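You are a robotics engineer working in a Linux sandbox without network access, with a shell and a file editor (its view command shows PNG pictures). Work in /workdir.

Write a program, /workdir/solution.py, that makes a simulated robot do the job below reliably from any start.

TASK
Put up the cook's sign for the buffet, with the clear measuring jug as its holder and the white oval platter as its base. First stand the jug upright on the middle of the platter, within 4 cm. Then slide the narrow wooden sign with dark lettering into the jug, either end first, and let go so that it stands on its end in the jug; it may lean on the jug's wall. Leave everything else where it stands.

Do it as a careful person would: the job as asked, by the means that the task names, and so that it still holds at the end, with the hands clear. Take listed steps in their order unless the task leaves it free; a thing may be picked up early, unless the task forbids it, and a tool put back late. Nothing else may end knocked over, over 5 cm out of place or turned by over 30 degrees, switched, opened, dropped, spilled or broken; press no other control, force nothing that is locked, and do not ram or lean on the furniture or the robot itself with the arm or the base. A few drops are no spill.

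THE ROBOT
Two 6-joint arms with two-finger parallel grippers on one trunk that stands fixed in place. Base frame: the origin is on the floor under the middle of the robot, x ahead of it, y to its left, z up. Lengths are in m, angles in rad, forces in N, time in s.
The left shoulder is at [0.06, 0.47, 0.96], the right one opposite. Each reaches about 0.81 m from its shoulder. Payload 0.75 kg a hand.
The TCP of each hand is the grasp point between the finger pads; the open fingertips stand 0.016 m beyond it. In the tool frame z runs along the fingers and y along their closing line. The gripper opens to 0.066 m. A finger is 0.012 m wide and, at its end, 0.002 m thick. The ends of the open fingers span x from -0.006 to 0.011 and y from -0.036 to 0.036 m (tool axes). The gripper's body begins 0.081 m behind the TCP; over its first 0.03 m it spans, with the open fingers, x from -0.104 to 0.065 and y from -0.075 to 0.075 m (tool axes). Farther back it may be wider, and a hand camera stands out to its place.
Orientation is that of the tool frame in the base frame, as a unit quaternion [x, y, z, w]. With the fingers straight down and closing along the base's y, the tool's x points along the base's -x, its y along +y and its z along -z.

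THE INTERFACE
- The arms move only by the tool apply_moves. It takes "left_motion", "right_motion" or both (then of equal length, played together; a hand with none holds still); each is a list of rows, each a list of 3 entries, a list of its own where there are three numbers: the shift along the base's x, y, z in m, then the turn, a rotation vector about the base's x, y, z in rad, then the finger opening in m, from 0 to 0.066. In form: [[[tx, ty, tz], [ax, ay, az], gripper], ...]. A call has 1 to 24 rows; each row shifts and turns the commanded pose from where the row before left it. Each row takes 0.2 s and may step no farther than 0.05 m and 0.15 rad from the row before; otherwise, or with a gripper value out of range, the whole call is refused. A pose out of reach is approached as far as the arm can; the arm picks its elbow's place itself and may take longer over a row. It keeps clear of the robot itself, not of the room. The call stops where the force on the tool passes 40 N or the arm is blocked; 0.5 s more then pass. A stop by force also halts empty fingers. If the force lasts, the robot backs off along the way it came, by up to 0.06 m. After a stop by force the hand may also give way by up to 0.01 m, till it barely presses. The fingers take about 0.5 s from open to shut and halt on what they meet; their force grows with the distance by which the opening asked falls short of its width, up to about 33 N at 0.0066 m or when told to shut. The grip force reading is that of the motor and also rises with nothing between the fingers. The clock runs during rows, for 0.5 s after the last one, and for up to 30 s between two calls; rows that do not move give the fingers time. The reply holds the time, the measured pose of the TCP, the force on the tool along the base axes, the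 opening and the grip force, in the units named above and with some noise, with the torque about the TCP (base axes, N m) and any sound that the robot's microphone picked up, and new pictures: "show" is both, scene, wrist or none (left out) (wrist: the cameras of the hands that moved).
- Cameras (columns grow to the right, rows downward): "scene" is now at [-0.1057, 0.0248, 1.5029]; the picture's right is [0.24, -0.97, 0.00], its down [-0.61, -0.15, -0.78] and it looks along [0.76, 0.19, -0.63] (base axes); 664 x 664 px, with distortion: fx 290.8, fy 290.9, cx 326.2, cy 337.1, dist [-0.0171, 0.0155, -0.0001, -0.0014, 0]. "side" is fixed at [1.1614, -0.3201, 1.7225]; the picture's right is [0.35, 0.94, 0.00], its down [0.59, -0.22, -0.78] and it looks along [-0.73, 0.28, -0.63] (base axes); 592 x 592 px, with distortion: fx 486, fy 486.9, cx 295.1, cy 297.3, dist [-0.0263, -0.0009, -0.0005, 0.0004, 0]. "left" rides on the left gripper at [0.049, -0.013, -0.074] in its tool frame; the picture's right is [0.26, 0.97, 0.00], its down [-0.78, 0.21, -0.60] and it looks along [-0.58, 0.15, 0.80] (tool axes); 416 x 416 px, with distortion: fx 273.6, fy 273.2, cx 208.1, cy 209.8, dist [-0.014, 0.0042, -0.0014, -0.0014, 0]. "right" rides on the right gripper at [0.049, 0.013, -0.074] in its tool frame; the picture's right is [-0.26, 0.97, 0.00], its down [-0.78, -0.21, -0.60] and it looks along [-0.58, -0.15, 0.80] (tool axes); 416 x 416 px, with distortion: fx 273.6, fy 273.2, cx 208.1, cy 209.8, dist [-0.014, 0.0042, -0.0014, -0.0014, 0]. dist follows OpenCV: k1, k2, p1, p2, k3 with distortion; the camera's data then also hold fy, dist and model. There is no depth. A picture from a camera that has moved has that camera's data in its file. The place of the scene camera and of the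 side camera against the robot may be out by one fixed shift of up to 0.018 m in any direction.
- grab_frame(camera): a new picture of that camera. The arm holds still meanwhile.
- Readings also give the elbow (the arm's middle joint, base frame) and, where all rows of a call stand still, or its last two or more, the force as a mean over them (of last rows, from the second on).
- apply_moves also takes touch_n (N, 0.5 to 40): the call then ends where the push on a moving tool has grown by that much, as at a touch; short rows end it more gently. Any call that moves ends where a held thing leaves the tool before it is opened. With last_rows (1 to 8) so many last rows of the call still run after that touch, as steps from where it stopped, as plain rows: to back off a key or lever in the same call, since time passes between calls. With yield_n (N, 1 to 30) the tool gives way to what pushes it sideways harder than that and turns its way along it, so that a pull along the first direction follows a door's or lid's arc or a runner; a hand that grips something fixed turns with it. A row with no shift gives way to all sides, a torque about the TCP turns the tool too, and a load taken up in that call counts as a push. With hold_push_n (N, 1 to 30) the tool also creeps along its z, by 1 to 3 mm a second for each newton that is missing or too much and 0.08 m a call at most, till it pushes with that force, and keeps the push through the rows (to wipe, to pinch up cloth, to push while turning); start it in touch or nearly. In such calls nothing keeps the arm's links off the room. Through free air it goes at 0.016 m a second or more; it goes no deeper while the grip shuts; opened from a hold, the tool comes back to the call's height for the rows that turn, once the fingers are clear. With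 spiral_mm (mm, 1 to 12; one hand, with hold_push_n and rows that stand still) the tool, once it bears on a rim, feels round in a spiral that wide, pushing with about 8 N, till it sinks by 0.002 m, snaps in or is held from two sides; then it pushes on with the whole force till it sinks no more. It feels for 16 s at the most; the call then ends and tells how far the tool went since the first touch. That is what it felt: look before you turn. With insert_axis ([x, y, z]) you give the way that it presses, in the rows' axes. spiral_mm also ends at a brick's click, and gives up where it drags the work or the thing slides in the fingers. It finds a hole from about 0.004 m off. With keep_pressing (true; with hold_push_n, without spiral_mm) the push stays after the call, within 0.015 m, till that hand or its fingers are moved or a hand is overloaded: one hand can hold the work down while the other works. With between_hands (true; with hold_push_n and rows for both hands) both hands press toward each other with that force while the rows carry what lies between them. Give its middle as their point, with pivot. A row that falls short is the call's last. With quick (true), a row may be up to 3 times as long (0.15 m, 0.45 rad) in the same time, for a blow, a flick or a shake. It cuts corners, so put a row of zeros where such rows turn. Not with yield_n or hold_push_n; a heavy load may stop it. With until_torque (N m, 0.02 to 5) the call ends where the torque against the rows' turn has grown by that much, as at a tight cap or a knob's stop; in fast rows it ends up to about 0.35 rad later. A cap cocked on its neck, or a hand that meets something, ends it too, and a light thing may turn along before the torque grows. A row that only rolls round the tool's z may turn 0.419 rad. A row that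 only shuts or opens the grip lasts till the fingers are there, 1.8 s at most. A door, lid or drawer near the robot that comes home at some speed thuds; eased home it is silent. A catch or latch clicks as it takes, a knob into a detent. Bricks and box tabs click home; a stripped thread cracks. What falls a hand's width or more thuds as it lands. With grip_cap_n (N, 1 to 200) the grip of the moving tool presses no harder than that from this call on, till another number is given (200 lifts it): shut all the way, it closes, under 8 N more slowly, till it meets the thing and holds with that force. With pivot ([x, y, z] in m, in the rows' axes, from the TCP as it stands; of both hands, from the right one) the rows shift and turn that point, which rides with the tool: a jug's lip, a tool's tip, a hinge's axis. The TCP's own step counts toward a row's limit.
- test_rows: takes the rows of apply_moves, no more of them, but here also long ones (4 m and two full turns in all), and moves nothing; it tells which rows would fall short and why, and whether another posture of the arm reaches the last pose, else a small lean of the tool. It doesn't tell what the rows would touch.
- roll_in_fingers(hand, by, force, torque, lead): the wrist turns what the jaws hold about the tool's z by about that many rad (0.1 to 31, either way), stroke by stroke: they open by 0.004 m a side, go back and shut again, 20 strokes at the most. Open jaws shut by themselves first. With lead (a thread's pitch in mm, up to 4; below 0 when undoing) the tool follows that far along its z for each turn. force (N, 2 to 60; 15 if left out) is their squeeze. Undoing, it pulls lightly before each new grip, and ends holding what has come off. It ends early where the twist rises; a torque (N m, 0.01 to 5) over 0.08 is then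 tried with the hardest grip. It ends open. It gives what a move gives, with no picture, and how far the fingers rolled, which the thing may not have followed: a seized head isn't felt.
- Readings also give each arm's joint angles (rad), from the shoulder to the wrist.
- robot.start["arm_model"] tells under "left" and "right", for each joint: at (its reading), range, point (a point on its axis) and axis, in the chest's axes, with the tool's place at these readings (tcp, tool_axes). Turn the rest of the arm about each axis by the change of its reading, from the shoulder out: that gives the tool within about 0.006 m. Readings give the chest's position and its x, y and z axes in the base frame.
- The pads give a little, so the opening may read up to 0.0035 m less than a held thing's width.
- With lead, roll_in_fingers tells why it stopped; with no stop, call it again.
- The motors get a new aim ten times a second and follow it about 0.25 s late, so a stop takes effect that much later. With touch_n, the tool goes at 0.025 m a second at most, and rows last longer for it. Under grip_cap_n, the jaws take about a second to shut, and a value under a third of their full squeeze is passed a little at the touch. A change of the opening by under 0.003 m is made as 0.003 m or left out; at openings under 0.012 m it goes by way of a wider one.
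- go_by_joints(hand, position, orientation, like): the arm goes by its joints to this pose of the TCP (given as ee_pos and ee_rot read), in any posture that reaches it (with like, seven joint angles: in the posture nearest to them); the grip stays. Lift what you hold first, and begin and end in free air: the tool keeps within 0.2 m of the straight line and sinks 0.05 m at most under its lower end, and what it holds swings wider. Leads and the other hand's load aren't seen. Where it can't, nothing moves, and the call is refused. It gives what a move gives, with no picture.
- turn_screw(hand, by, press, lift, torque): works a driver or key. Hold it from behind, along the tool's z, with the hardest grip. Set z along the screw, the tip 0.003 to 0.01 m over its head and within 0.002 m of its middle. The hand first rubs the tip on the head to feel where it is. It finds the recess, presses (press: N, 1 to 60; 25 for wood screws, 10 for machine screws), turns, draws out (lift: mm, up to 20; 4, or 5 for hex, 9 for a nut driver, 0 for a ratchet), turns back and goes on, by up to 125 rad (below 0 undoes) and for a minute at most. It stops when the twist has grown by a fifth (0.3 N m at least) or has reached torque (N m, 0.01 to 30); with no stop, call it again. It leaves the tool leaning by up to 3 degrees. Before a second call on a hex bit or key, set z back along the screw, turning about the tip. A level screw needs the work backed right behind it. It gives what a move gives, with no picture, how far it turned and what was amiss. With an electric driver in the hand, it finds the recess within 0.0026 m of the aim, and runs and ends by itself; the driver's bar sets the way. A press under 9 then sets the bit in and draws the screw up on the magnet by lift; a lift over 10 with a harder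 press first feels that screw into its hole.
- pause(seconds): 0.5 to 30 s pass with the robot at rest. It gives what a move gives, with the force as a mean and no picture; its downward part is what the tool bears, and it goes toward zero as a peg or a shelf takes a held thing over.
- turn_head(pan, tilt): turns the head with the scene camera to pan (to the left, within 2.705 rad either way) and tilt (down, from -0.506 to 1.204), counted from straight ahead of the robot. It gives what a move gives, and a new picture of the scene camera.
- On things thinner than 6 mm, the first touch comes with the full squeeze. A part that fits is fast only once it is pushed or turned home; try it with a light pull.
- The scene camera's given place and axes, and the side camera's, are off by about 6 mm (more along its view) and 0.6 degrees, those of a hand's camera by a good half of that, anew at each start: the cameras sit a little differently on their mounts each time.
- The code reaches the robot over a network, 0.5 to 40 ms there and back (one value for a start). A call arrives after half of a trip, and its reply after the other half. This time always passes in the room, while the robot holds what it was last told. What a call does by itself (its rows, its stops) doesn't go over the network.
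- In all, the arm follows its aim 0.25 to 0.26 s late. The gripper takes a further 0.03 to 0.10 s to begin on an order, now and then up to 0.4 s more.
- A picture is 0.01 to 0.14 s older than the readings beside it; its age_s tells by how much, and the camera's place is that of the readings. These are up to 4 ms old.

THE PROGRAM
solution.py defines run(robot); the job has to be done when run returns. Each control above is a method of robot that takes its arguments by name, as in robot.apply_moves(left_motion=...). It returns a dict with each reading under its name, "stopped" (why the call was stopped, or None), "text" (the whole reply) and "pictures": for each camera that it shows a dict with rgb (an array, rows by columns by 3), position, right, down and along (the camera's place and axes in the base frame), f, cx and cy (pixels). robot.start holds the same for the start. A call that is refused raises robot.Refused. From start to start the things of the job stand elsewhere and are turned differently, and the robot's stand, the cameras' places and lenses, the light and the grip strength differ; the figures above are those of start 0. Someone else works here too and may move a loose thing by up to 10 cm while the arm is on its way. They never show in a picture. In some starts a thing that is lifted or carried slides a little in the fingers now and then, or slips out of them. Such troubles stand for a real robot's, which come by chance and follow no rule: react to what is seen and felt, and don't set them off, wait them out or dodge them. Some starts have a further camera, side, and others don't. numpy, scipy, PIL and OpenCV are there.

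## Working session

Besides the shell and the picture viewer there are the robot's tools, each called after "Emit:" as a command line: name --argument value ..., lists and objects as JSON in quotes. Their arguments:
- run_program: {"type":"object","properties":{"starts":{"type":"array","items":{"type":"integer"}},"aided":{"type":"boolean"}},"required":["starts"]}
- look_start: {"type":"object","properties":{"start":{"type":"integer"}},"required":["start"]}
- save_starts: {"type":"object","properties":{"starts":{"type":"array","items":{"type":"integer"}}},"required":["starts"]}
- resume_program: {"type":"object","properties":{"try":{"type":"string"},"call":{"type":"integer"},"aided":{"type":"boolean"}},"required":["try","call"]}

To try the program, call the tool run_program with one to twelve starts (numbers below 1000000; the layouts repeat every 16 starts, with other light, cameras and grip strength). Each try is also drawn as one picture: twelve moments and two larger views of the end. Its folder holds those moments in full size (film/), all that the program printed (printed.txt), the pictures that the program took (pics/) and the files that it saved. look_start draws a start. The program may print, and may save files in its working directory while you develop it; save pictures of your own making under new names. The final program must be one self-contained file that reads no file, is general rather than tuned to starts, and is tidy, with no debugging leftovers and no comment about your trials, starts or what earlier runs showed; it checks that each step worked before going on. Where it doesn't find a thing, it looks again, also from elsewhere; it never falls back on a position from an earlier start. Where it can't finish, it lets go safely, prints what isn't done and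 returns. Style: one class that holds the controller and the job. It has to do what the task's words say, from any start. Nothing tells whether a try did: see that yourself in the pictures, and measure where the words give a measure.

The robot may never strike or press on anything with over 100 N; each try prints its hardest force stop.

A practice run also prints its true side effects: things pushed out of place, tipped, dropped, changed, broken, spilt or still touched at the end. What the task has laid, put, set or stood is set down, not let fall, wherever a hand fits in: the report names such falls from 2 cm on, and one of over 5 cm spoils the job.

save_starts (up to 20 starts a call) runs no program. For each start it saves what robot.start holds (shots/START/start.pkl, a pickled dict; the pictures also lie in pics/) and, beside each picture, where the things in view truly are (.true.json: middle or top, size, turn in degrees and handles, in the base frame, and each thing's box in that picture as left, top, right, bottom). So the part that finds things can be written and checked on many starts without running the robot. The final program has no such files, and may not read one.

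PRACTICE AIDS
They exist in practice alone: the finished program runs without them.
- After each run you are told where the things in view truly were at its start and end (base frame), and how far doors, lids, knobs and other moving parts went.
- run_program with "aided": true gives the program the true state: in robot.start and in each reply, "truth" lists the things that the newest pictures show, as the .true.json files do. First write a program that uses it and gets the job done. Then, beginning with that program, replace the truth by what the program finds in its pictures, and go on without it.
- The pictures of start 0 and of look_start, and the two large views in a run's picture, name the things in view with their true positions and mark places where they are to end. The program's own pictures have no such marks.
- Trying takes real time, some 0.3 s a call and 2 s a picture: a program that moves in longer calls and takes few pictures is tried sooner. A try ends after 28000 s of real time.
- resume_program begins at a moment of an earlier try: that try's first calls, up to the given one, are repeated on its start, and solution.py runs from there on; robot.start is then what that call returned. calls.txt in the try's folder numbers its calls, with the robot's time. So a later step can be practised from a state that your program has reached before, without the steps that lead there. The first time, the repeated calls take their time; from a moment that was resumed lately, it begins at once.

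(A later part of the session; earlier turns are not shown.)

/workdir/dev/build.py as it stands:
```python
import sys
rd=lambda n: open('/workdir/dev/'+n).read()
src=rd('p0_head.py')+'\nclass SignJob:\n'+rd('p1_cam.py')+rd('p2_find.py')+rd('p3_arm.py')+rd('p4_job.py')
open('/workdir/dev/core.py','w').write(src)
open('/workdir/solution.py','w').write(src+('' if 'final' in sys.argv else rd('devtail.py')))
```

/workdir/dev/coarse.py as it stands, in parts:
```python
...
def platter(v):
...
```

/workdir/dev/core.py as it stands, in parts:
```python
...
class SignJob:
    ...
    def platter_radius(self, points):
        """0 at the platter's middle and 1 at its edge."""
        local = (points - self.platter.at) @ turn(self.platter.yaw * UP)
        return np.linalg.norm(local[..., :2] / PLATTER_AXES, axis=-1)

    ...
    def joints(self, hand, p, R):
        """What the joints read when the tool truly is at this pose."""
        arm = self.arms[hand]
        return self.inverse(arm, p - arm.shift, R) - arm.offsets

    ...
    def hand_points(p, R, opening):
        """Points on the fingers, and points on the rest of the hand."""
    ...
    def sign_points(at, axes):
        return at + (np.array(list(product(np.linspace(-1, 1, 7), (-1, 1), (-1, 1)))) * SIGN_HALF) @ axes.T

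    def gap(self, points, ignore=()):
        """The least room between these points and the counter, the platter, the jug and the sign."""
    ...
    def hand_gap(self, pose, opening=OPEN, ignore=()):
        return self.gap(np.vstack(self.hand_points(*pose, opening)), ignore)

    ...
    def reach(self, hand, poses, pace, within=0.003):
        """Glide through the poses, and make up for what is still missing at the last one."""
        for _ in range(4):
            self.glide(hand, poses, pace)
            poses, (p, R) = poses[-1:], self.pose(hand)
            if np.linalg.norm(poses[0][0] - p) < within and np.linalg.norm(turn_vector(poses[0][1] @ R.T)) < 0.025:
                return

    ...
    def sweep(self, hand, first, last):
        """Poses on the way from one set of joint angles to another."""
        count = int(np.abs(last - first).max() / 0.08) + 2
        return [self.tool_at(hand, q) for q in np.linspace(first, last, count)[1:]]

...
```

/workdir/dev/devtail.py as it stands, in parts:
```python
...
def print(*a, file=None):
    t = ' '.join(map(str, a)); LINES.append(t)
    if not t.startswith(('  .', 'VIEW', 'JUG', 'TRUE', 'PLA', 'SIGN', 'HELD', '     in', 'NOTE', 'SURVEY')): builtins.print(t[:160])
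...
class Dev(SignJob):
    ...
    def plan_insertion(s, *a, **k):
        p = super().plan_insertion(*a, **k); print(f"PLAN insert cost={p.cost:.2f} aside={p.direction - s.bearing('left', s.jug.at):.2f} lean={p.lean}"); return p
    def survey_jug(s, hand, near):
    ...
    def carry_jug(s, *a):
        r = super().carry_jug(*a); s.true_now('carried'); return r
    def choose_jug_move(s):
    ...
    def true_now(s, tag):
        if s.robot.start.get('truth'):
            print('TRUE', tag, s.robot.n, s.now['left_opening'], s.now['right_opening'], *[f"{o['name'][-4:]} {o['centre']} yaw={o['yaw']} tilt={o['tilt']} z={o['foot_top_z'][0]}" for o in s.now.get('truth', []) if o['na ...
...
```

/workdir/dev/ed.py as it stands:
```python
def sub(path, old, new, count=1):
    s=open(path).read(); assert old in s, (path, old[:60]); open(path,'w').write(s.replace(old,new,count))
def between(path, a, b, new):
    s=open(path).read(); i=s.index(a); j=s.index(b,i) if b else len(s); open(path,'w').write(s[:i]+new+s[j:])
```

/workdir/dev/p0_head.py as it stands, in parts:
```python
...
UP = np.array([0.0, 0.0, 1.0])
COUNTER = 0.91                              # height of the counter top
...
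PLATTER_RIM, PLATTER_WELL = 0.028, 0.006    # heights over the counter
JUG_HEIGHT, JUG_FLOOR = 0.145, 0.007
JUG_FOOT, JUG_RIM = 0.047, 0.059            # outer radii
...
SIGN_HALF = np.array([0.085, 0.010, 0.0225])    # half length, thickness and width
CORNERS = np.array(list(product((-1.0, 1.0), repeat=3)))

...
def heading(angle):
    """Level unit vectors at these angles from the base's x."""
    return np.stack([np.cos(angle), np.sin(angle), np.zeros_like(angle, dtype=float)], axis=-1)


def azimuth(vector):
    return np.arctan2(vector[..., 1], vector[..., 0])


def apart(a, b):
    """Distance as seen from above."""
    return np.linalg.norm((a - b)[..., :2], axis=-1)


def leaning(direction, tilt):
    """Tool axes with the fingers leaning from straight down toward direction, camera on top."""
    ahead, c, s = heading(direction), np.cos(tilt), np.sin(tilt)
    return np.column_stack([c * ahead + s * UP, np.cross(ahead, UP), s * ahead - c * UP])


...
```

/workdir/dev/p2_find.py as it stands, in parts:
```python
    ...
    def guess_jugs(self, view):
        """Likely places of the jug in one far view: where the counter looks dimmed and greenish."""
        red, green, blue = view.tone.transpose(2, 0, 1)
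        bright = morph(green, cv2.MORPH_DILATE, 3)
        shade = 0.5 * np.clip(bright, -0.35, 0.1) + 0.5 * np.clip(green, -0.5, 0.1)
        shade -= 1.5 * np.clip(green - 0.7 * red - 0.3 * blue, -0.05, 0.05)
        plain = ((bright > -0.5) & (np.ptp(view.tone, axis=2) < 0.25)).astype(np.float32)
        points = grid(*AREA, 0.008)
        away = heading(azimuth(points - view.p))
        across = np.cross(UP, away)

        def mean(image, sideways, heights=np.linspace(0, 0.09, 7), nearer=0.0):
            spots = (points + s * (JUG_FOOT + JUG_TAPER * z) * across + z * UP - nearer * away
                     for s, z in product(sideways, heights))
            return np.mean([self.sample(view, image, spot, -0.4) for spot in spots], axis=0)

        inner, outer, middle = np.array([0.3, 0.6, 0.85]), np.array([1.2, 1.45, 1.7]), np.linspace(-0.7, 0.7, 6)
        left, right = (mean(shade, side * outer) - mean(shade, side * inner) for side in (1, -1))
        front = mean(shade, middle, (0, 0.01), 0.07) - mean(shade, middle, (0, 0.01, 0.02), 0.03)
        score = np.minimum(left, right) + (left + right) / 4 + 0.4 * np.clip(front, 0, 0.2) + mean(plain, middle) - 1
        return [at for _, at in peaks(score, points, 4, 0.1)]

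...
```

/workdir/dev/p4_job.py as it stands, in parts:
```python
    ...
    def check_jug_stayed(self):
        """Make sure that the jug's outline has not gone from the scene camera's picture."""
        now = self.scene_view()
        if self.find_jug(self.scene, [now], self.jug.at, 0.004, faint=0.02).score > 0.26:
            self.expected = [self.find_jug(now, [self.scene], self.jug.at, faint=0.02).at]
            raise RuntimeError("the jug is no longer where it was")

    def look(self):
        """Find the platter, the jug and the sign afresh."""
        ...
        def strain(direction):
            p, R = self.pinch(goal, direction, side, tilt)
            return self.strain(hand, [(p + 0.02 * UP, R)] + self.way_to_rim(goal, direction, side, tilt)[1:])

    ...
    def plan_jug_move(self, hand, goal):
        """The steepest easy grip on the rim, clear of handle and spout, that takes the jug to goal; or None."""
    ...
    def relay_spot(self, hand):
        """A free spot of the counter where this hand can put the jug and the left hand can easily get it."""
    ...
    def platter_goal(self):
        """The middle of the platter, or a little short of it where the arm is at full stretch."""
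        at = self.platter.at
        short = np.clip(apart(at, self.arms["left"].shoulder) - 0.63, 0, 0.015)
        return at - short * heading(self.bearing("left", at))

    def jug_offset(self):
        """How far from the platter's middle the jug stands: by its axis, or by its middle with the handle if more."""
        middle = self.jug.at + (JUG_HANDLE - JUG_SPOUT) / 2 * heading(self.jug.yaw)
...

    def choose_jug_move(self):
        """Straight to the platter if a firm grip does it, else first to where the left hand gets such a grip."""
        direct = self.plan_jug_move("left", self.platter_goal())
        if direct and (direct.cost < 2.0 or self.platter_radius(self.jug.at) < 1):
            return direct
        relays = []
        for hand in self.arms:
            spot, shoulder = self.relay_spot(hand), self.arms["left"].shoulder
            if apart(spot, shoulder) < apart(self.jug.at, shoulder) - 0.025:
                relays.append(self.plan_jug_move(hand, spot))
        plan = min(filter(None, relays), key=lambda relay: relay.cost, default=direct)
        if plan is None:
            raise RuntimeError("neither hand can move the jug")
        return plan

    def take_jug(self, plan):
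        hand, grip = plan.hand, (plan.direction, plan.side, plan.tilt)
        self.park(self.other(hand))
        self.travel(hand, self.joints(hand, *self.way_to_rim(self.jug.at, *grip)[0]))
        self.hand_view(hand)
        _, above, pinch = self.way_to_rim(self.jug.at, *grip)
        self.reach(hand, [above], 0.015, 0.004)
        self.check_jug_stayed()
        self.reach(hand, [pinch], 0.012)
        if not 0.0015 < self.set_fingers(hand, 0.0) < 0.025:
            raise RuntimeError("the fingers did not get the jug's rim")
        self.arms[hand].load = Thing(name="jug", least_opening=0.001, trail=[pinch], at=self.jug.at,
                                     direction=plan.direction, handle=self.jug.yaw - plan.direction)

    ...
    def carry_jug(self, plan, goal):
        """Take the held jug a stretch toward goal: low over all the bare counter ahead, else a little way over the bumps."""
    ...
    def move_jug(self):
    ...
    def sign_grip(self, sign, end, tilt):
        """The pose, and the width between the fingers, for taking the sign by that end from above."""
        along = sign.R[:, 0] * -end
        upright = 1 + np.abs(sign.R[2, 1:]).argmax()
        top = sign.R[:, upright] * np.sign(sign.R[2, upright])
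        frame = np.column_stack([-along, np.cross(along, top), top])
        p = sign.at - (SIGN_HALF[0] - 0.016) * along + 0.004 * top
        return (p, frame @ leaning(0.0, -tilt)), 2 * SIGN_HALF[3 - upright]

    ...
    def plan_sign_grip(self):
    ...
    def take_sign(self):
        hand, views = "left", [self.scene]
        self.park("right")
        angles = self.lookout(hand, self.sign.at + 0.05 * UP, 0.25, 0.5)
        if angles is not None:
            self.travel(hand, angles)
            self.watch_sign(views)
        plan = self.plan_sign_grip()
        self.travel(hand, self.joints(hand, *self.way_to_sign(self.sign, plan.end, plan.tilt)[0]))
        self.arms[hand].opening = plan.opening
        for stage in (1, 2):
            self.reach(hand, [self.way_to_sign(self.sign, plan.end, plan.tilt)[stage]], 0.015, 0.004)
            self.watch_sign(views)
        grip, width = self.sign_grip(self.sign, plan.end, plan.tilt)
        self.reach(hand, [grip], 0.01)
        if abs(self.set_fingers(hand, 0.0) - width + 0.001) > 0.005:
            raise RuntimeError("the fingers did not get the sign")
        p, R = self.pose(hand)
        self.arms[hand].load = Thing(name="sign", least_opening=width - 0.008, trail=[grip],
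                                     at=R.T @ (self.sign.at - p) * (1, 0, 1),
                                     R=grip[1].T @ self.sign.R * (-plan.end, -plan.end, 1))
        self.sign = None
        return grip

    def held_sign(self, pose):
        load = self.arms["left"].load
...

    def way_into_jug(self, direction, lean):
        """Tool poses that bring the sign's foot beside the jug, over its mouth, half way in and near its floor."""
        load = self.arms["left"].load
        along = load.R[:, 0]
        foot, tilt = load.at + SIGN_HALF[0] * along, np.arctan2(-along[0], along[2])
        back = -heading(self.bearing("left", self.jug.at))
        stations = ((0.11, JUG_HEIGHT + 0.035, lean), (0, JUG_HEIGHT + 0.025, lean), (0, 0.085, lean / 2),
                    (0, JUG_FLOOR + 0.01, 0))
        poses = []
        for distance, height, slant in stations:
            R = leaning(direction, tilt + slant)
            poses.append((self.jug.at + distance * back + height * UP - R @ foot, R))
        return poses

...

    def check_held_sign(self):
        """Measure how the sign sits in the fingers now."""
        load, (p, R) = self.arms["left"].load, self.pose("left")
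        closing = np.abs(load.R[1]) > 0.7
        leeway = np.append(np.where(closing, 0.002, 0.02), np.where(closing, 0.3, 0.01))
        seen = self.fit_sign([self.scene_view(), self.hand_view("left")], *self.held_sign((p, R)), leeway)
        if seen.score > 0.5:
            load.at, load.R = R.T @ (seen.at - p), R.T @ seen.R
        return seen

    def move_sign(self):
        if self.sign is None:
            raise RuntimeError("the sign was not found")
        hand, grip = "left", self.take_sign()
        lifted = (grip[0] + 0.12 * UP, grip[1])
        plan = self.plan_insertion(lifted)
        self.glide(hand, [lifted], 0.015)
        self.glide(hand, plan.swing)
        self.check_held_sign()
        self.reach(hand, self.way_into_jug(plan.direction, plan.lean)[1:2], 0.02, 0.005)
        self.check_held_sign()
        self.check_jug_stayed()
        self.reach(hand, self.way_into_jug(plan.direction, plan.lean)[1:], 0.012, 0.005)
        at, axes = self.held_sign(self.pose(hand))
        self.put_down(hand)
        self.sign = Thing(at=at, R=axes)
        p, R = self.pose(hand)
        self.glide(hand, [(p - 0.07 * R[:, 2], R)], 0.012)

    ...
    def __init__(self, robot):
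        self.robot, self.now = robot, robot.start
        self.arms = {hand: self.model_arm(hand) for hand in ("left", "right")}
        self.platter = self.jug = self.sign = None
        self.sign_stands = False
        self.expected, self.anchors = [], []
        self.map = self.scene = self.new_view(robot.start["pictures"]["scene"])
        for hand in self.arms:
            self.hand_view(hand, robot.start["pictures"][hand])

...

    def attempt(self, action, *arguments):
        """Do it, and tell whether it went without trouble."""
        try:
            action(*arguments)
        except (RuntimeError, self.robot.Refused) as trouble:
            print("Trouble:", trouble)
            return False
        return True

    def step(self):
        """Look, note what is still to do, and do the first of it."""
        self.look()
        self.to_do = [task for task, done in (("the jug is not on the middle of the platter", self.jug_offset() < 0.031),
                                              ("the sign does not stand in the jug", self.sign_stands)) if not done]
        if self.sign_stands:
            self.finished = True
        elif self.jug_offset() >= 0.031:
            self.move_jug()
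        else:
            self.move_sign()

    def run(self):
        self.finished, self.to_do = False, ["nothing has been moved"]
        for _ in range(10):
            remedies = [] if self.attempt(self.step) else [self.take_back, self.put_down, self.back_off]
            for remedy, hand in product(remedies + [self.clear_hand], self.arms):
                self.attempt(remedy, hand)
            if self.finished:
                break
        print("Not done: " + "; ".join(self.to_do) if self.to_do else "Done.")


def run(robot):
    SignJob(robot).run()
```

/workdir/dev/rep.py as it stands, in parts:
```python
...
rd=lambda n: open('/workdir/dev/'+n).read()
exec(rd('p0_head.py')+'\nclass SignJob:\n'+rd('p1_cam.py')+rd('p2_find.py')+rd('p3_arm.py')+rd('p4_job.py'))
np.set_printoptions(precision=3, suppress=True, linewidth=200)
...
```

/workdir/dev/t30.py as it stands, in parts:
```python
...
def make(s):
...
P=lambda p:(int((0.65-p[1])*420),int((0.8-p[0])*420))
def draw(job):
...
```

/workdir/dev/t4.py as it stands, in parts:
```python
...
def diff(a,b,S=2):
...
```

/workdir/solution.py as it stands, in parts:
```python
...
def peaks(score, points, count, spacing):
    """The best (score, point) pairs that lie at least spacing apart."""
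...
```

View /workdir/lay.png

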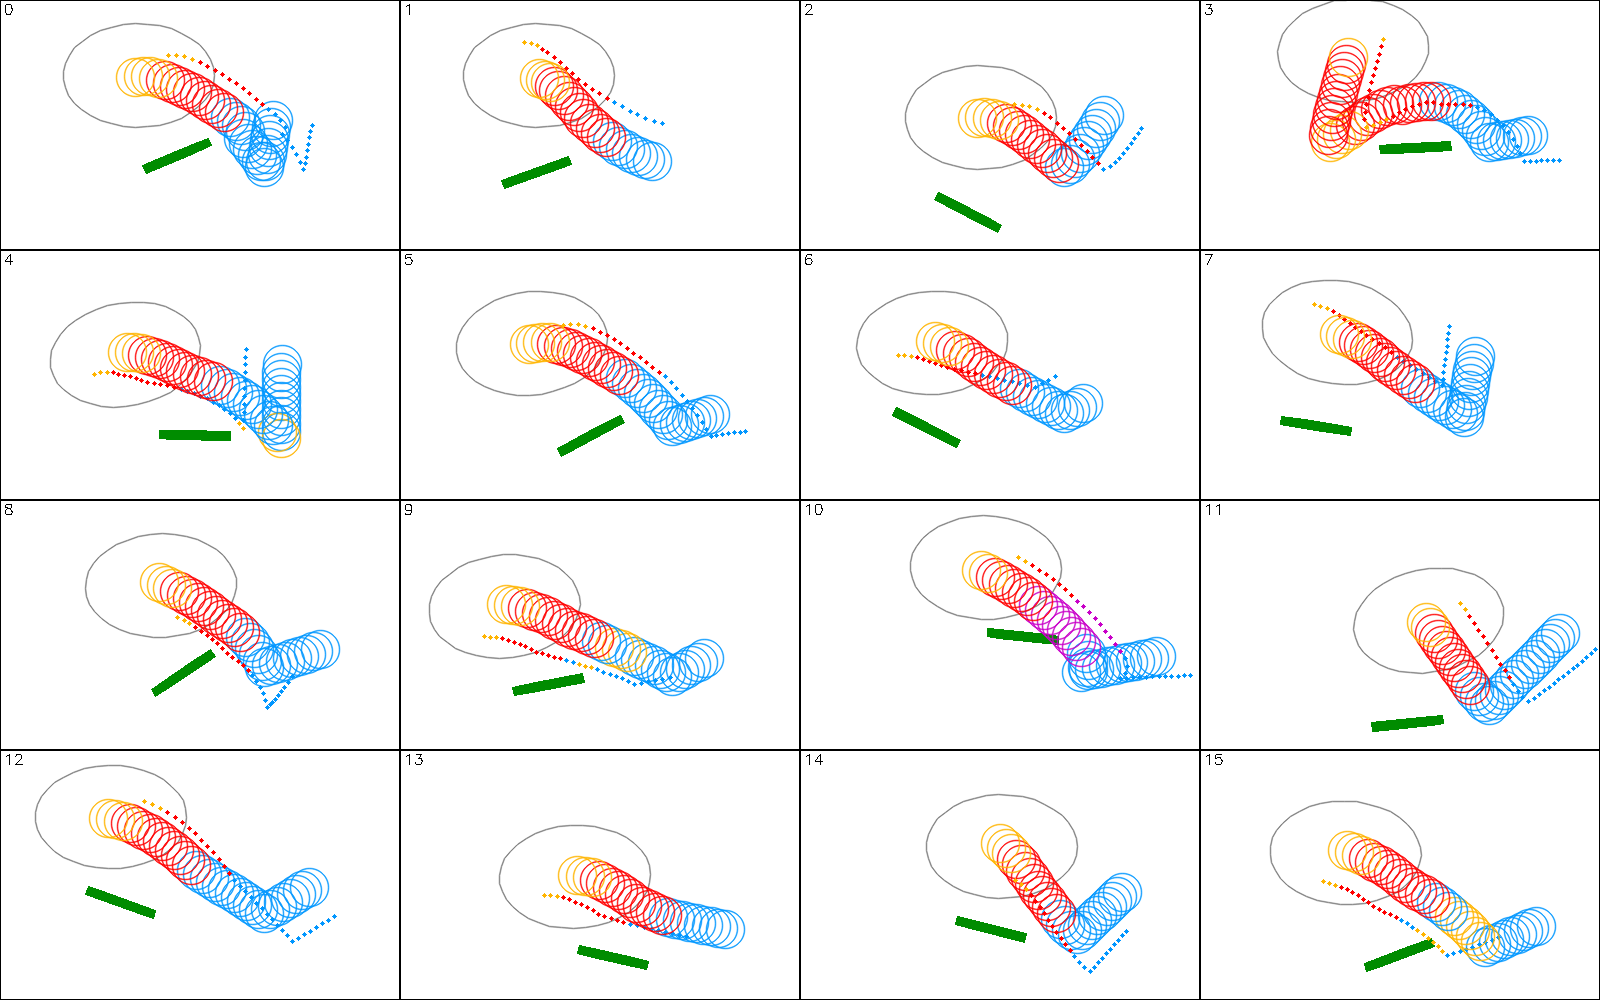

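```bash
cd /workdir/dev; python3 - <<'E'
from ed import *
f='p4_job.py'
between(f,"    def choose_jug_move(","    def take_jug(",'''    def choose_jug_move(self):
        """Straight to the platter if a firm grip does it, else first to where the left hand gets such a grip."""
        plans = [self.plan_jug_move("left", self.platter_goal())]
        if not (plans[0] and (plans[0].cost < 2.0 or self.platter_radius(self.jug.at) < 1)):
            for hand in self.arms:
                spot, shoulder = self.relay_spot(hand), self.arms["left"].shoulder
                if apart(spot, shoulder) < apart(self.jug.at, shoulder) - 0.025:
                    plans.append(self.plan_jug_move(hand, spot))
        if not any(plans):
            raise RuntimeError("neither hand can move the jug")
        return min(filter(None, plans), key=lambda plan: plan.cost + 0.6 * (plan is not plans[0]))

''')
between(f,"    def way_into_jug(","    def check_held_sign(",'''    def held_gap(self, pose):
        """The least room around the left hand at this pose and the sign in it."""
        return min(self.hand_gap(pose, 2 * SIGN_HALF[2]), self.gap(self.sign_points(*self.held_sign(pose))))

    def levelled(self, pose, height):
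        """The pose, raised or lowered until the held sign's lowest corner is that high over the counter."""
        return pose[0] + (COUNTER + height - self.sign_points(*self.held_sign(pose))[:, 2].min()) * UP, pose[1]

    def lift_sign(self):
        """Bring the sign away from the counter's edge just over the top, and then up over the platter's rim."""
        grip = self.arms["left"].load.trail[0]
        p, R = grip[0] + 0.012 * UP, grip[1]
        at, axes = self.held_sign((p, R))
        inward, shift = heading(azimuth(self.platter.at - at)), 0.0
        while shift < 0.08 and self.platter_radius(at) > 1 and self.strain("left", [(p + shift * inward, R)]) < 1:
            points = np.vstack(self.hand_points(p, R, 0.03) + (self.sign_points(at, axes),))
            if self.gap(points + (shift + 0.01) * inward, ["counter"]) < 0.008:
                break
            shift += 0.01
        self.glide("left", [(p, R), (p + shift * inward, R), self.levelled((p + shift * inward, R), CARRY_HEIGHT)], 0.012)

    def way_into_jug(self, plan):
        """Tool poses that bring the sign's foot beside the jug's rim, over its mouth, half way in and near its floor."""
        load = self.arms["left"].load
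        along = load.R[:, 0]
        foot, tilt = load.at + SIGN_HALF[0] * along, np.arctan2(-along[0], along[2])
        stations = ((plan.beside, JUG_HEIGHT + 0.025, plan.lean), (0, JUG_HEIGHT + 0.025, plan.lean),
                    (0, 0.085, plan.lean / 2), (0, JUG_FLOOR + 0.01, 0))
        poses = []
        for offset, height, slant in stations:
            R = leaning(plan.direction, tilt + slant)
            poses.append((self.jug.at + offset + height * UP - R @ foot, R))
        return poses

    def plan_insertion(self):
        """The easiest way into the jug for the held sign, with the lowest swing that leads there."""
        plans, start, bearing = [], self.pose("left"), self.bearing("left", self.jug.at)
        for aside, lean, corner in product((-0.55, -0.35, 0.25, 0.4, 0.55, 0.7), (0.0, 0.12, 0.24, 0.36, 0.48), (0, -0.5, 0.5)):
            plan = Thing(direction=bearing + aside, lean=lean, beside=-0.12 * heading(bearing + corner))
            way = self.way_into_jug(plan)
            cost = self.strain("left", way) + lean + 0.2 * abs(corner)
            for height in (CARRY_HEIGHT, 0.1, JUG_HEIGHT + 0.035) if cost < np.inf else ():
                ends = [self.joints("left", *self.levelled(pose, height)) for pose in (start, way[0])]
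                plans.append((cost + 0.3 * np.abs(ends[1] - ends[0]).max() + 8 * height, plan, height, ends))
        wanted = min(0.015, self.held_gap(start) - 0.003)
        for _, plan, height, ends in sorted(plans, key=lambda choice: choice[0]):
            swing = [self.levelled(pose, height) for pose in [start] + self.sweep("left", *ends)]
            rise = [self.levelled(swing[-1], level) for level in np.linspace(height, JUG_HEIGHT, 5)]
            if all(self.held_gap(pose) > wanted for pose in swing + rise) and self.strain("left", swing[-1:] + rise) < np.inf:
                return plan, swing
        raise RuntimeError("there is no way into the jug")

''')
between(f,"    def move_sign(","        at, axes = self.held_sign(self.pose(hand))",'''    def move_sign(self):
        if self.sign is None:
            raise RuntimeError("the sign was not found")
        hand = "left"
        self.take_sign()
        self.lift_sign()
        self.check_held_sign()
        plan, swing = self.plan_insertion()
        self.glide(hand, swing)
        self.glide(hand, self.way_into_jug(plan)[:1])
        self.check_held_sign()
        self.reach(hand, self.way_into_jug(plan)[:2], 0.02, 0.005)
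        self.check_held_sign()
        self.check_jug_stayed()
        self.reach(hand, self.way_into_jug(plan)[1:], 0.012, 0.005)
''')
sub(f,"        self.sign = None\n        return grip\n","        self.sign = None\n")
sub('p0_head.py',"CORNERS =","CARRY_HEIGHT = PLATTER_RIM + 0.022          # of the sign's lowest corner on its way to the jug\nCORNERS =")
E
cat > t31.py <<'E'
# offline plan of the sign's path on true layouts
from t30 import *
ims=[]
for s in range(16):
    job=make(s); t=time.time()
    job.jug=Thing(at=job.platter_goal(),yaw=job.jug.yaw+0.3); im=draw(job)
    cv2.circle(im,P(job.jug.at),int(JUG_RIM*420),(255,0,0)); cv2.line(im,P(job.jug.at),P(job.jug.at+0.1*heading(job.jug.yaw)),(255,0,0))
    plan=job.plan_sign_grip(); grip,width=job.sign_grip(job.sign,plan.end,plan.tilt); p,R=grip
    job.arms['left'].load=Thing(name='sign',trail=[grip],at=R.T@(job.sign.at-p)*(1,0,1),R=R.T@job.sign.R*(-plan.end,-plan.end,1)); job.sign=None
    cur=[grip]; path=[]
    def glide(hand,poses,pace=0): cur[0]=poses[-1]; path.extend(poses)
    job.glide=glide; job.pose=lambda h:cur[0]
    job.lift_sign(); shift=apart(path[1][0],path[0][0])
    pl,swing=job.plan_insertion(); path+=swing
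    for pose in path:
        at,ax=job.held_sign(pose); cv2.line(im,P(at-0.085*ax[:,0]),P(at+0.085*ax[:,0]),(0,0,255),1,cv2.LINE_AA); cv2.circle(im,P(pose[0]),2,(0,0,0),-1)
    qs=np.array([job.joints('left',*p) for p in swing])
    print(s,f"end {plan.end} tilt {np.degrees(plan.tilt):.0f} shift {shift:.2f} aside {pl.direction-job.bearing('left',job.jug.at):.2f} lean {pl.lean} h {job.sign_points(*job.held_sign(swing[3]))[:,2].min()-COUNTER:.3f} n {len(swing)} strain {job.strain('left',swing):.2f} maxstep {np.abs(np.diff(qs,axis=0)).max():.2f} minq4 {qs[:,4].min():.2f} {time.time()-t:.1f}s",flush=True)
    cv2.putText(im,str(s),(3,14),0,0.5,(0,0,0),1); ims.append(im)
cv2.imwrite('/workdir/lay.png',np.vstack([np.hstack(ims[i:i+4]) for i in range(0,16,4)]))
E
rm -f ../lay.png; python3 t31.py
```

```text
0 end 1 tilt 35 shift 0.06 aside 0.25 lean 0.12 h 0.050 n 20 strain 0.09 maxstep 0.13 minq4 0.51 0.1s
1 end 1 tilt 35 shift 0.07 aside 0.25 lean 0.12 h 0.050 n 21 strain 0.09 maxstep 0.12 minq4 0.51 0.1s
2 end -1 tilt 35 shift 0.05 aside 0.40 lean 0.0 h 0.050 n 19 strain 0.00 maxstep 0.11 minq4 0.78 0.1s
3 end 1 tilt 35 shift 0.08 aside 0.25 lean 0.24 h 0.050 n 25 strain 0.24 maxstep 0.13 minq4 0.43 0.1s
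4 end 1 tilt 35 shift 0.06 aside 0.40 lean 0.0 h 0.050 n 20 strain 0.00 maxstep 0.11 minq4 0.80 0.1s
5 end -1 tilt 35 shift 0.08 aside 0.40 lean 0.0 h 0.050 n 19 strain 0.00 maxstep 0.11 minq4 0.77 0.1s
6 end 1 tilt 35 shift 0.03 aside -0.35 lean 0.0 h 0.050 n 18 strain 0.00 maxstep 0.11 minq4 0.72 0.1s
7 end 1 tilt 35 shift 0.08 aside 0.25 lean 0.12 h 0.050 n 20 strain 0.06 maxstep 0.12 minq4 0.52 0.1s
8 end -1 tilt 35 shift 0.04 aside 0.25 lean 0.12 h 0.050 n 21 strain 0.00 maxstep 0.12 minq4 0.65 0.1s
9 end 1 tilt 35 shift 0.05 aside 0.40 lean 0.0 h 0.050 n 20 strain 0.00 maxstep 0.11 minq4 0.82 0.1s
10 end 1 tilt 35 shift 0.01 aside 0.25 lean 0.24 h 0.050 n 25 strain 0.24 maxstep 0.12 minq4 0.43 0.1s
11 end -1 tilt 35 shift 0.08 aside 0.25 lean 0.12 h 0.050 n 20 strain 0.09 maxstep 0.13 minq4 0.51 0.1s
12 end -1 tilt 35 shift 0.04 aside -0.35 lean 0.12 h 0.050 n 21 strain 0.00 maxstep 0.12 minq4 0.63 0.1s
13 end -1 tilt 35 shift 0.03 aside 0.40 lean 0.0 h 0.050 n 20 strain 0.00 maxstep 0.11 minq4 0.81 0.1s
14 end -1 tilt 35 shift 0.04 aside 0.40 lean 0.12 h 0.050 n 22 strain 0.00 maxstep 0.12 minq4 0.69 0.1s
15 end -1 tilt 35 shift 0.08 aside 0.40 lean 0.0 h 0.050 n 19 strain 0.00 maxstep 0.11 minq4 0.78 0.1s
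```

View /workdir/lay.png

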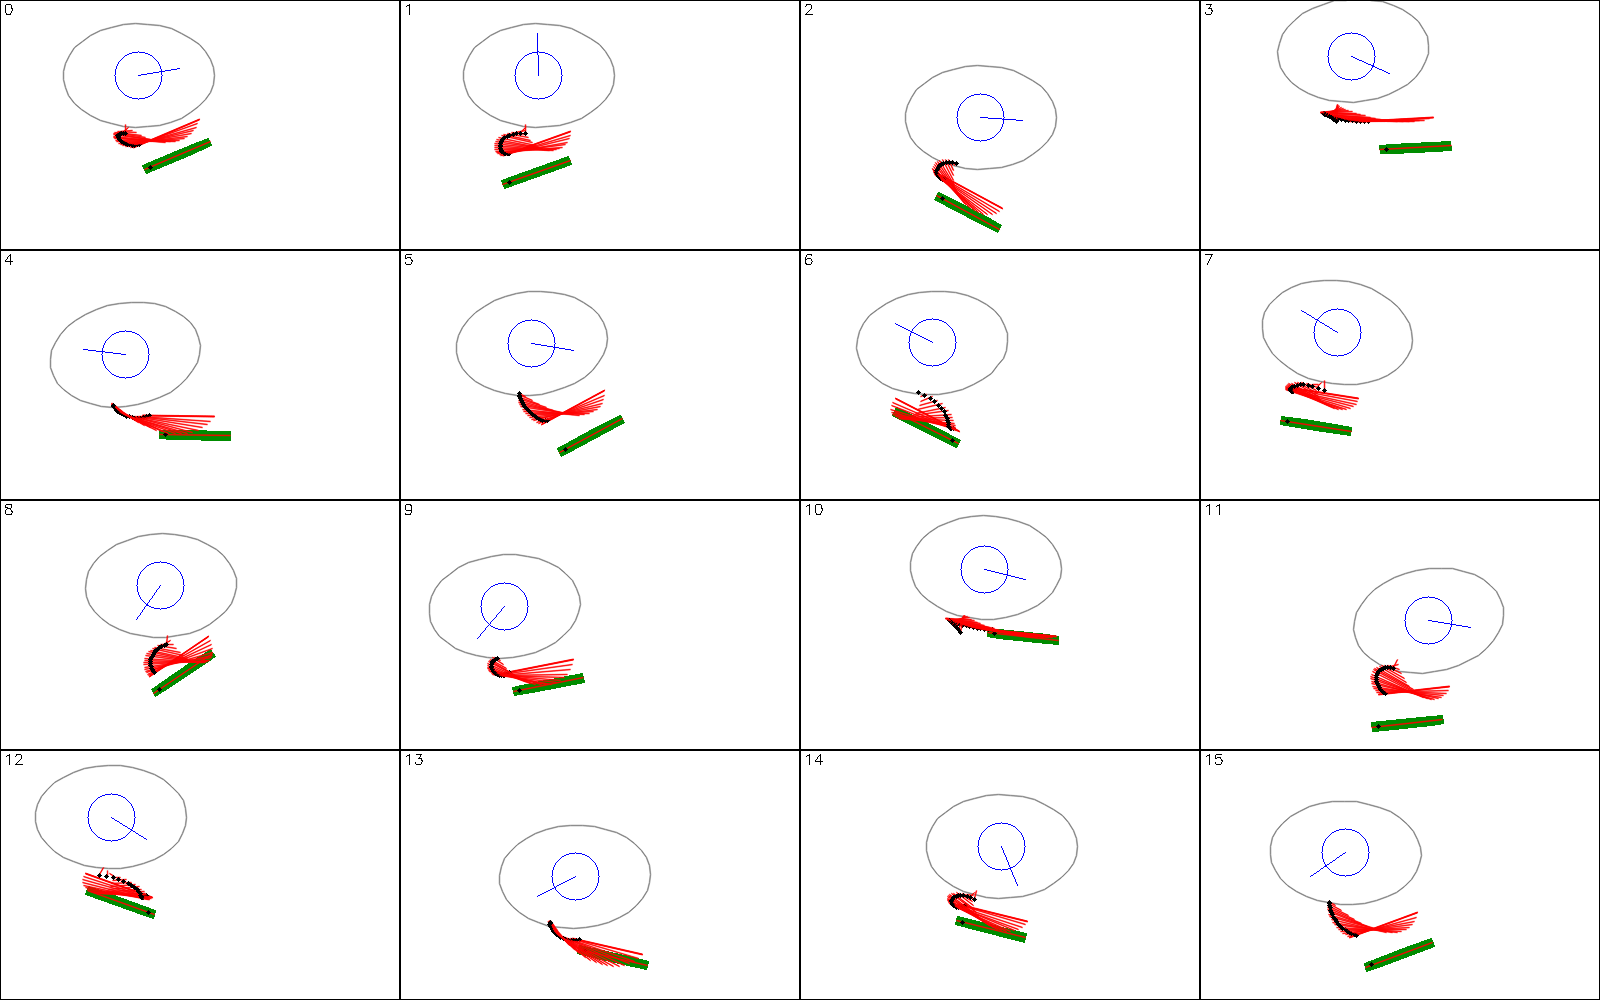

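```bash
cd /workdir/dev; python3 - <<'E'
from ed import *
f='p4_job.py'
sub(f,"p = sign.at - (SIGN_HALF[0] - 0.016) * along + 0.004 * top","p = sign.at - (SIGN_HALF[0] - 0.016) * along + max(0.004, 0.021 - SIGN_HALF[upright]) * top")
sub('p2_find.py',"        return [at for _, at in peaks(score, points, 4, 0.1)]","        score[np.minimum(*(apart(points, arm.shoulder) for arm in self.arms.values())) > 0.8] = -np.inf\n        return [at for _, at in peaks(score, points, 4, 0.1)]")
between(f,"    def attempt(","def run(robot):",'''    def attempt(self, action, *arguments):
        """Do it. Returns the trouble that it met, if any."""
        try:
            action(*arguments)
        except (RuntimeError, self.robot.Refused) as trouble:
            print("Trouble:", trouble)
            return str(trouble)
        return None

    def step(self):
        """Look, note what is still to do, and do the first of it."""
        self.look()
        self.to_do = [task for task, done in (("the jug is not on the middle of the platter", self.jug_offset() < 0.031),
                                              ("the sign does not stand in the jug", self.sign_stands)) if not done]
        if self.sign_stands:
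            self.finished = True
        elif self.jug_offset() >= 0.031:
            self.move_jug()
        else:
            self.move_sign()

    def run(self):
        troubles = []
        while not self.finished and len(troubles) < 14:
            trouble = self.attempt(self.step)
            remedies = [self.take_back, self.put_down, self.back_off] if trouble else []
            for remedy, hand in product(remedies + [self.clear_hand], self.arms):
                self.attempt(remedy, hand)
            troubles.append(trouble)
            if trouble and troubles[-3:] == [trouble] * 3:
                break
        print("Not done: " + "; ".join(self.to_do) if self.to_do else "Done.")


''')
sub(f,"        self.sign_stands = False\n","        self.sign_stands = self.finished = False\n        self.to_do = [\"nothing has been moved\"]\n")
d='devtail.py'
sub(d,'''p = super().plan_insertion(*a, **k); print(f"PLAN insert cost={p.cost:.2f} aside={p.direction - s.bearing('left', s.jug.at):.2f} lean={p.lean}"); return p''','''p, w = super().plan_insertion(*a, **k); print(f"PLAN insert h={s.sign_points(*s.held_sign(w[-1]))[:, 2].min() - COUNTER:.3f} aside={p.direction - s.bearing('left', s.jug.at):.2f} lean={p.lean}"); return p, w''')
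sub(d,'''        r = super().carry_jug(*a); s.true_now('carried'); return r''','''        super().carry_jug(*a); s.true_now('carried')''')
E
python3 build.py; cd ..; python3 -c "import ast;ast.parse(open('solution.py').read())"
```

```text
(no output)
```

Emit:
run_program --starts '[96,97,98,99,100,101,102,103]' --aided true

```text
start 96: the program ran to its end; ended at 111 s after 81 calls; force stops 0; side effects: none; picture: runs/013_start96/film.png
truly, at the start (base frame, m): measuring jug middle [0.527, -0.018, 0.982], turned -97.0 degrees; serving platter middle [0.62, 0.32, 0.924], turned -90.0 degrees; wooden sign middle [0.429, 0.228, 0.932], turned 113.0 degrees; dial middle [0.67, -0.41, 0.958], turned to 0.0 degrees (shut 0.0, open 355.0); kitchen timer middle [0.67, -0.41, 0.927], turned -105.0 degrees
truly, at the end (base frame, m): measuring jug middle [0.598, 0.015, 0.982], turned -125.0 degrees; serving platter middle [0.62, 0.32, 0.924], turned -90.0 degrees; wooden sign middle [0.429, 0.228, 0.932], turned 113.0 degrees; dial middle [0.67, -0.41, 0.958], turned to 0.0 degrees (shut 0.0, open 355.0); kitchen timer middle [0.67, -0.41, 0.927], turned -105.0 degrees
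truly, parts that move: dial turns from 0 (shut) to 355 (open) degrees: 0 at the start, 0 to 0 on the way, 0 at the end; pan unit drawer slides from 0 (shut) to 495 (open) mm: 0 at the start, 0 to 0 on the way, 0 at the end; tongs lock ring slides from 0 (shut) to 13 (open) mm: -0 at the start, -0 to -0 on the way, -0 at the end; top linen unit drawer slides from 0 (shut) to 495 (open) mm: 0 at the start, 0 to 0 on the way, 0 at the end; ketchup bottle flip lid turns from 0 (shut) to 150 (open) degrees: -0 at the start, -0 to -0 on the way, -0 at the end; second linen unit drawer slides from 0 (shut) to 495 (open) mm: 0 at the start, 0 to 0 on the way, 0 at the end; heat dial turns from 0 (shut) to 220 (open) degrees: 40 at the start, 40 to 40 on the way, 40 at the end
CHOSE left [0.62  0.32  0.916] 45
Trouble: the jug is no longer where it was
CHOSE left [0.62  0.32  0.916] 62
Trouble: the jug slipped out of the left hand
Trouble: neither hand can move the jug
Trouble: neither hand can move the jug
Trouble: neither hand can move the jug
Not done: the jug is not on the middle of the platter; the sign does not stand in the jug
cpu 25.716041363

start 97: the program ran to its end; ended at 109 s after 79 calls; force stops 0; side effects: none; picture: runs/013_start97/film.png
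truly, at the start (base frame, m): measuring jug middle [0.429, 0.027, 0.982], turned -16.0 degrees; serving platter middle [0.62, 0.32, 0.924], turned -90.0 degrees; wooden sign middle [0.389, 0.325, 0.932], turned 110.0 degrees; dial middle [0.67, -0.41, 0.958], turned to 0.0 degrees (shut 0.0, open 355.0); kitchen timer middle [0.67, -0.41, 0.927], turned -105.0 degrees
truly, at the end (base frame, m): measuring jug middle [0.63, 0.322, 0.989], turned 21.0 degrees; serving platter middle [0.62, 0.32, 0.924], turned -90.0 degrees; wooden sign middle [0.614, 0.315, 1.005], turned 22.0 degrees; dial middle [0.67, -0.41, 0.958], turned to 0.0 degrees (shut 0.0, open 355.0); kitchen timer middle [0.67, -0.41, 0.927], turned -105.0 degrees
truly, parts that move: dial turns from 0 (shut) to 355 (open) degrees: 0 at the start, 0 to 0 on the way, 0 at the end; top linen unit drawer slides from 0 (shut) to 495 (open) mm: 0 at the start, 0 to 0 on the way, 0 at the end; tongs lock ring slides from 0 (shut) to 13 (open) mm: -0 at the start, -0 to -0 on the way, -0 at the end; pan unit drawer slides from 0 (shut) to 495 (open) mm: 0 at the start, 0 to 0 on the way, 0 at the end; heat dial turns from 0 (shut) to 220 (open) degrees: 40 at the start, 40 to 40 on the way, 40 at the end
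CHOSE left [0.62  0.324 0.916] 27
Done.
cpu 22.765284563

start 98: the program ran to its end; ended at 152 s after 107 calls; force stops 0; side effects: none; picture: runs/013_start98/film.png
truly, at the start (base frame, m): measuring jug middle [0.535, -0.098, 0.982], turned -111.0 degrees; serving platter middle [0.52, 0.22, 0.924], turned -90.0 degrees; wooden sign middle [0.294, 0.249, 0.932], turned -118.0 degrees; dial middle [0.57, -0.51, 0.958], turned to 0.0 degrees (shut 0.0, open 355.0); kitchen timer middle [0.57, -0.51, 0.927], turned -105.0 degrees; sauce bowl middle [0.59, -0.3, 0.933], turned -90.0 degrees; sauce spoon middle [0.61, -0.4, 0.919], turned 3.0 degrees; green tomato slice middle [0.6, 0.659, 0.92], turned 98.0 degrees; pan unit drawer middle [0.506, 0.37, 0.786], slid to 0.0 (shut 0.0, open 0.495)
truly, at the end (base frame, m): measuring jug middle [0.532, 0.206, 0.989], turned -67.0 degrees; serving platter middle [0.52, 0.22, 0.924], turned -90.0 degrees; wooden sign middle [0.528, 0.223, 1.005], turned 128.0 degrees; dial middle [0.57, -0.51, 0.958], turned to 0.0 degrees (shut 0.0, open 355.0); kitchen timer middle [0.57, -0.51, 0.927], turned -105.0 degrees; sauce bowl middle [0.59, -0.3, 0.933], turned -90.0 degrees; sauce spoon middle [0.61, -0.4, 0.919], turned 3.0 degrees; green tomato slice middle [0.6, 0.659, 0.92], turned 98.0 degrees; pan unit drawer middle [0.506, 0.37, 0.786], slid to 0.0 (shut 0.0, open 0.495)
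truly, parts that move: dial turns from 0 (shut) to 355 (open) degrees: 0 at the start, 0 to 0 on the way, 0 at the end; pan unit drawer slides from 0 (shut) to 495 (open) mm: 0 at the start, 0 to 0 on the way, 0 at the end; ketchup bottle flip lid turns from 0 (shut) to 150 (open) degrees: -0 at the start, -0 to -0 on the way, -0 at the end; top linen unit drawer slides from 0 (shut) to 495 (open) mm: 0 at the start, 0 to 0 on the way, 0 at the end; tongs lock ring slides from 0 (shut) to 13 (open) mm: -0 at the start, -0 to -0 on the way, -0 at the end; heat dial turns from 0 (shut) to 220 (open) degrees: 40 at the start, 40 to 40 on the way, 40 at the end
CHOSE right [0.4  0.02 0.91] 31
CHOSE left [0.528 0.22  0.916] 27
Done.
cpu 27.252937101

start 99: the program ran to its end; ended at 161 s after 113 calls; force stops 0; side effects: none; picture: runs/013_start99/film.png
truly, at the start (base frame, m): measuring jug middle [0.47, -0.159, 0.982], turned -131.0 degrees; serving platter middle [0.68, 0.285, 0.924], turned -86.0 degrees; wooden sign middle [0.448, 0.137, 0.932], turned 93.0 degrees
truly, at the end (base frame, m): measuring jug middle [0.672, 0.269, 0.989], turned -75.0 degrees; serving platter middle [0.68, 0.285, 0.924], turned -86.0 degrees; wooden sign middle [0.668, 0.282, 1.005], turned -78.0 degrees
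truly, parts that move: dial turns from 0 (shut) to 355 (open) degrees: 0 at the start, 0 to 0 on the way, 0 at the end; top linen unit drawer slides from 0 (shut) to 495 (open) mm: 0 at the start, 0 to 0 on the way, 0 at the end; tongs lock ring slides from 0 (shut) to 13 (open) mm: -0 at the start, -0 to -0 on the way, -0 at the end; pan unit drawer slides from 0 (shut) to 495 (open) mm: 0 at the start, 0 to 0 on the way, 0 at the end; heat dial turns from 0 (shut) to 220 (open) degrees: 40 at the start, 40 to 40 on the way, 40 at the end
CHOSE right [ 0.46 -0.04  0.91] 27
CHOSE left [0.662 0.281 0.916] 35
Done.
cpu 31.118436092

start 100: the program ran to its end; ended at 159 s after 113 calls; force stops 0; side effects: none; picture: runs/013_start100/film.png
truly, at the start (base frame, m): measuring jug middle [0.55, -0.008, 0.982], turned 66.0 degrees; serving platter middle [0.551, 0.352, 0.924], turned 100.0 degrees; wooden sign middle [0.359, 0.186, 0.932], turned 89.0 degrees; dial middle [0.62, -0.46, 0.958], turned to 0.0 degrees (shut 0.0, open 355.0); kitchen timer middle [0.62, -0.46, 0.927], turned -105.0 degrees
truly, at the end (base frame, m): measuring jug middle [0.544, 0.367, 0.989], turned 123.0 degrees; serving platter middle [0.551, 0.352, 0.924], turned 100.0 degrees; wooden sign middle [0.549, 0.351, 1.005], turned 142.0 degrees; dial middle [0.62, -0.46, 0.958], turned to 0.0 degrees (shut 0.0, open 355.0); kitchen timer middle [0.62, -0.46, 0.927], turned -105.0 degrees
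truly, parts that move: dial turns from 0 (shut) to 355 (open) degrees: 0 at the start, 0 to 0 on the way, 0 at the end; ketchup bottle flip lid turns from 0 (shut) to 150 (open) degrees: -0 at the start, -0 to -0 on the way, -0 at the end; top linen unit drawer slides from 0 (shut) to 495 (open) mm: 0 at the start, 0 to 0 on the way, 0 at the end; tongs lock ring slides from 0 (shut) to 13 (open) mm: -0 at the start, -0 to -0 on the way, -0 at the end; heat dial turns from 0 (shut) to 220 (open) degrees: 40 at the start, 40 to 40 on the way, 40 at the end; pan unit drawer slides from 0 (shut) to 495 (open) mm: 0 at the start, 0 to 0 on the way, 0 at the end
CHOSE right [ 0.36 -0.01  0.91] 40
CHOSE left [0.56  0.356 0.916] 27
Done.
cpu 31.277107089

start 101: the program ran to its end; ended at 150 s after 111 calls; force stops 0; side effects: none; picture: runs/013_start101/film.png
truly, at the start (base frame, m): measuring jug middle [0.406, -0.117, 0.982], turned -117.0 degrees; serving platter middle [0.578, 0.336, 0.924], turned 97.0 degrees; wooden sign middle [0.358, 0.196, 0.932], turned -62.0 degrees; dial middle [0.62, -0.46, 0.958], turned to 0.0 degrees (shut 0.0, open 355.0); kitchen timer middle [0.62, -0.46, 0.927], turned -105.0 degrees
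truly, at the end (base frame, m): measuring jug middle [0.591, 0.318, 0.989], turned -61.0 degrees; serving platter middle [0.578, 0.336, 0.924], turned 97.0 degrees; wooden sign middle [0.582, 0.333, 1.005], turned 61.0 degrees; dial middle [0.62, -0.46, 0.958], turned to 0.0 degrees (shut 0.0, open 355.0); kitchen timer middle [0.62, -0.46, 0.927], turned -105.0 degrees
truly, parts that move: dial turns from 0 (shut) to 355 (open) degrees: 0 at the start, 0 to 0 on the way, 0 at the end; top linen unit drawer slides from 0 (shut) to 495 (open) mm: 0 at the start, 0 to 0 on the way, 0 at the end; tongs lock ring slides from 0 (shut) to 13 (open) mm: -0 at the start, -0 to -0 on the way, -0 at the end; pan unit drawer slides from 0 (shut) to 495 (open) mm: 0 at the start, 0 to 0 on the way, 0 at the end; heat dial turns from 0 (shut) to 220 (open) degrees: 40 at the start, 40 to 40 on the way, 40 at the end
CHOSE right [ 0.35 -0.02  0.91] 27
CHOSE left [0.58  0.336 0.916] 27
Done.
cpu 24.499456385000002

start 102: the program ran to its end; ended at 153 s after 109 calls; force stops 0; side effects: none; picture: runs/013_start102/film.png
truly, at the start (base frame, m): measuring jug middle [0.452, -0.03, 0.982], turned 45.0 degrees; serving platter middle [0.579, 0.335, 0.924], turned 94.0 degrees; wooden sign middle [0.377, 0.349, 0.932], turned -117.0 degrees; dial middle [0.67, -0.36, 0.958], turned to 0.0 degrees (shut 0.0, open 355.0); kitchen timer middle [0.67, -0.36, 0.927], turned -105.0 degrees
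truly, at the end (base frame, m): measuring jug middle [0.588, 0.339, 0.989], turned 110.0 degrees; serving platter middle [0.579, 0.335, 0.924], turned 93.0 degrees; wooden sign middle [0.589, 0.325, 1.005], turned 125.0 degrees; dial middle [0.67, -0.36, 0.958], turned to 0.0 degrees (shut 0.0, open 355.0)
truly, parts that move: dial turns from 0 (shut) to 355 (open) degrees: 0 at the start, 0 to 0 on the way, 0 at the end; top linen unit drawer slides from 0 (shut) to 495 (open) mm: 0 at the start, 0 to 0 on the way, 0 at the end; tongs lock ring slides from 0 (shut) to 13 (open) mm: -0 at the start, -0 to -0 on the way, -0 at the end; pan unit drawer slides from 0 (shut) to 495 (open) mm: 0 at the start, 0 to 0 on the way, 0 at the end; heat dial turns from 0 (shut) to 220 (open) degrees: 40 at the start, 40 to 40 on the way, 40 at the end
CHOSE right [0.41 0.02 0.91] 27
CHOSE left [0.584 0.34  0.916] 27
Done.
cpu 25.166489684000002

start 103: the program ran to its end; ended at 153 s after 112 calls; force stops 0; side effects: none; picture: runs/013_start103/film.png
truly, at the start (base frame, m): measuring jug middle [0.574, 0.002, 0.982], turned 42.0 degrees; serving platter middle [0.604, 0.323, 0.924], turned 81.0 degrees; wooden sign middle [0.381, 0.374, 0.932], turned 81.0 degrees; dial middle [0.67, -0.41, 0.958], turned to 0.0 degrees (shut 0.0, open 355.0); kitchen timer middle [0.67, -0.41, 0.927], turned -105.0 degrees
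truly, at the end (base frame, m): measuring jug middle [0.609, 0.325, 0.989], turned 110.0 degrees; serving platter middle [0.604, 0.323, 0.924], turned 81.0 degrees; wooden sign middle [0.611, 0.311, 1.005], turned 120.0 degrees; dial middle [0.67, -0.41, 0.958], turned to 0.0 degrees (shut 0.0, open 355.0); kitchen timer middle [0.67, -0.41, 0.927], turned -105.0 degrees
truly, parts that move: dial turns from 0 (shut) to 355 (open) degrees: 0 at the start, 0 to 0 on the way, 0 at the end; ketchup bottle flip lid turns from 0 (shut) to 150 (open) degrees: -0 at the start, -0 to -0 on the way, -0 at the end; top linen unit drawer slides from 0 (shut) to 495 (open) mm: 0 at the start, 0 to 0 on the way, 0 at the end; tongs lock ring slides from 0 (shut) to 13 (open) mm: -0 at the start, -0 to -0 on the way, -0 at the end; pan unit drawer slides from 0 (shut) to 495 (open) mm: 0 at the start, 0 to 0 on the way, 0 at the end; heat dial turns from 0 (shut) to 220 (open) degrees: 40 at the start, 40 to 40 on the way, 40 at the end
CHOSE right [0.4  0.02 0.91] 50
CHOSE left [0.596 0.332 0.916] 27
Done.
cpu 25.129848996
```

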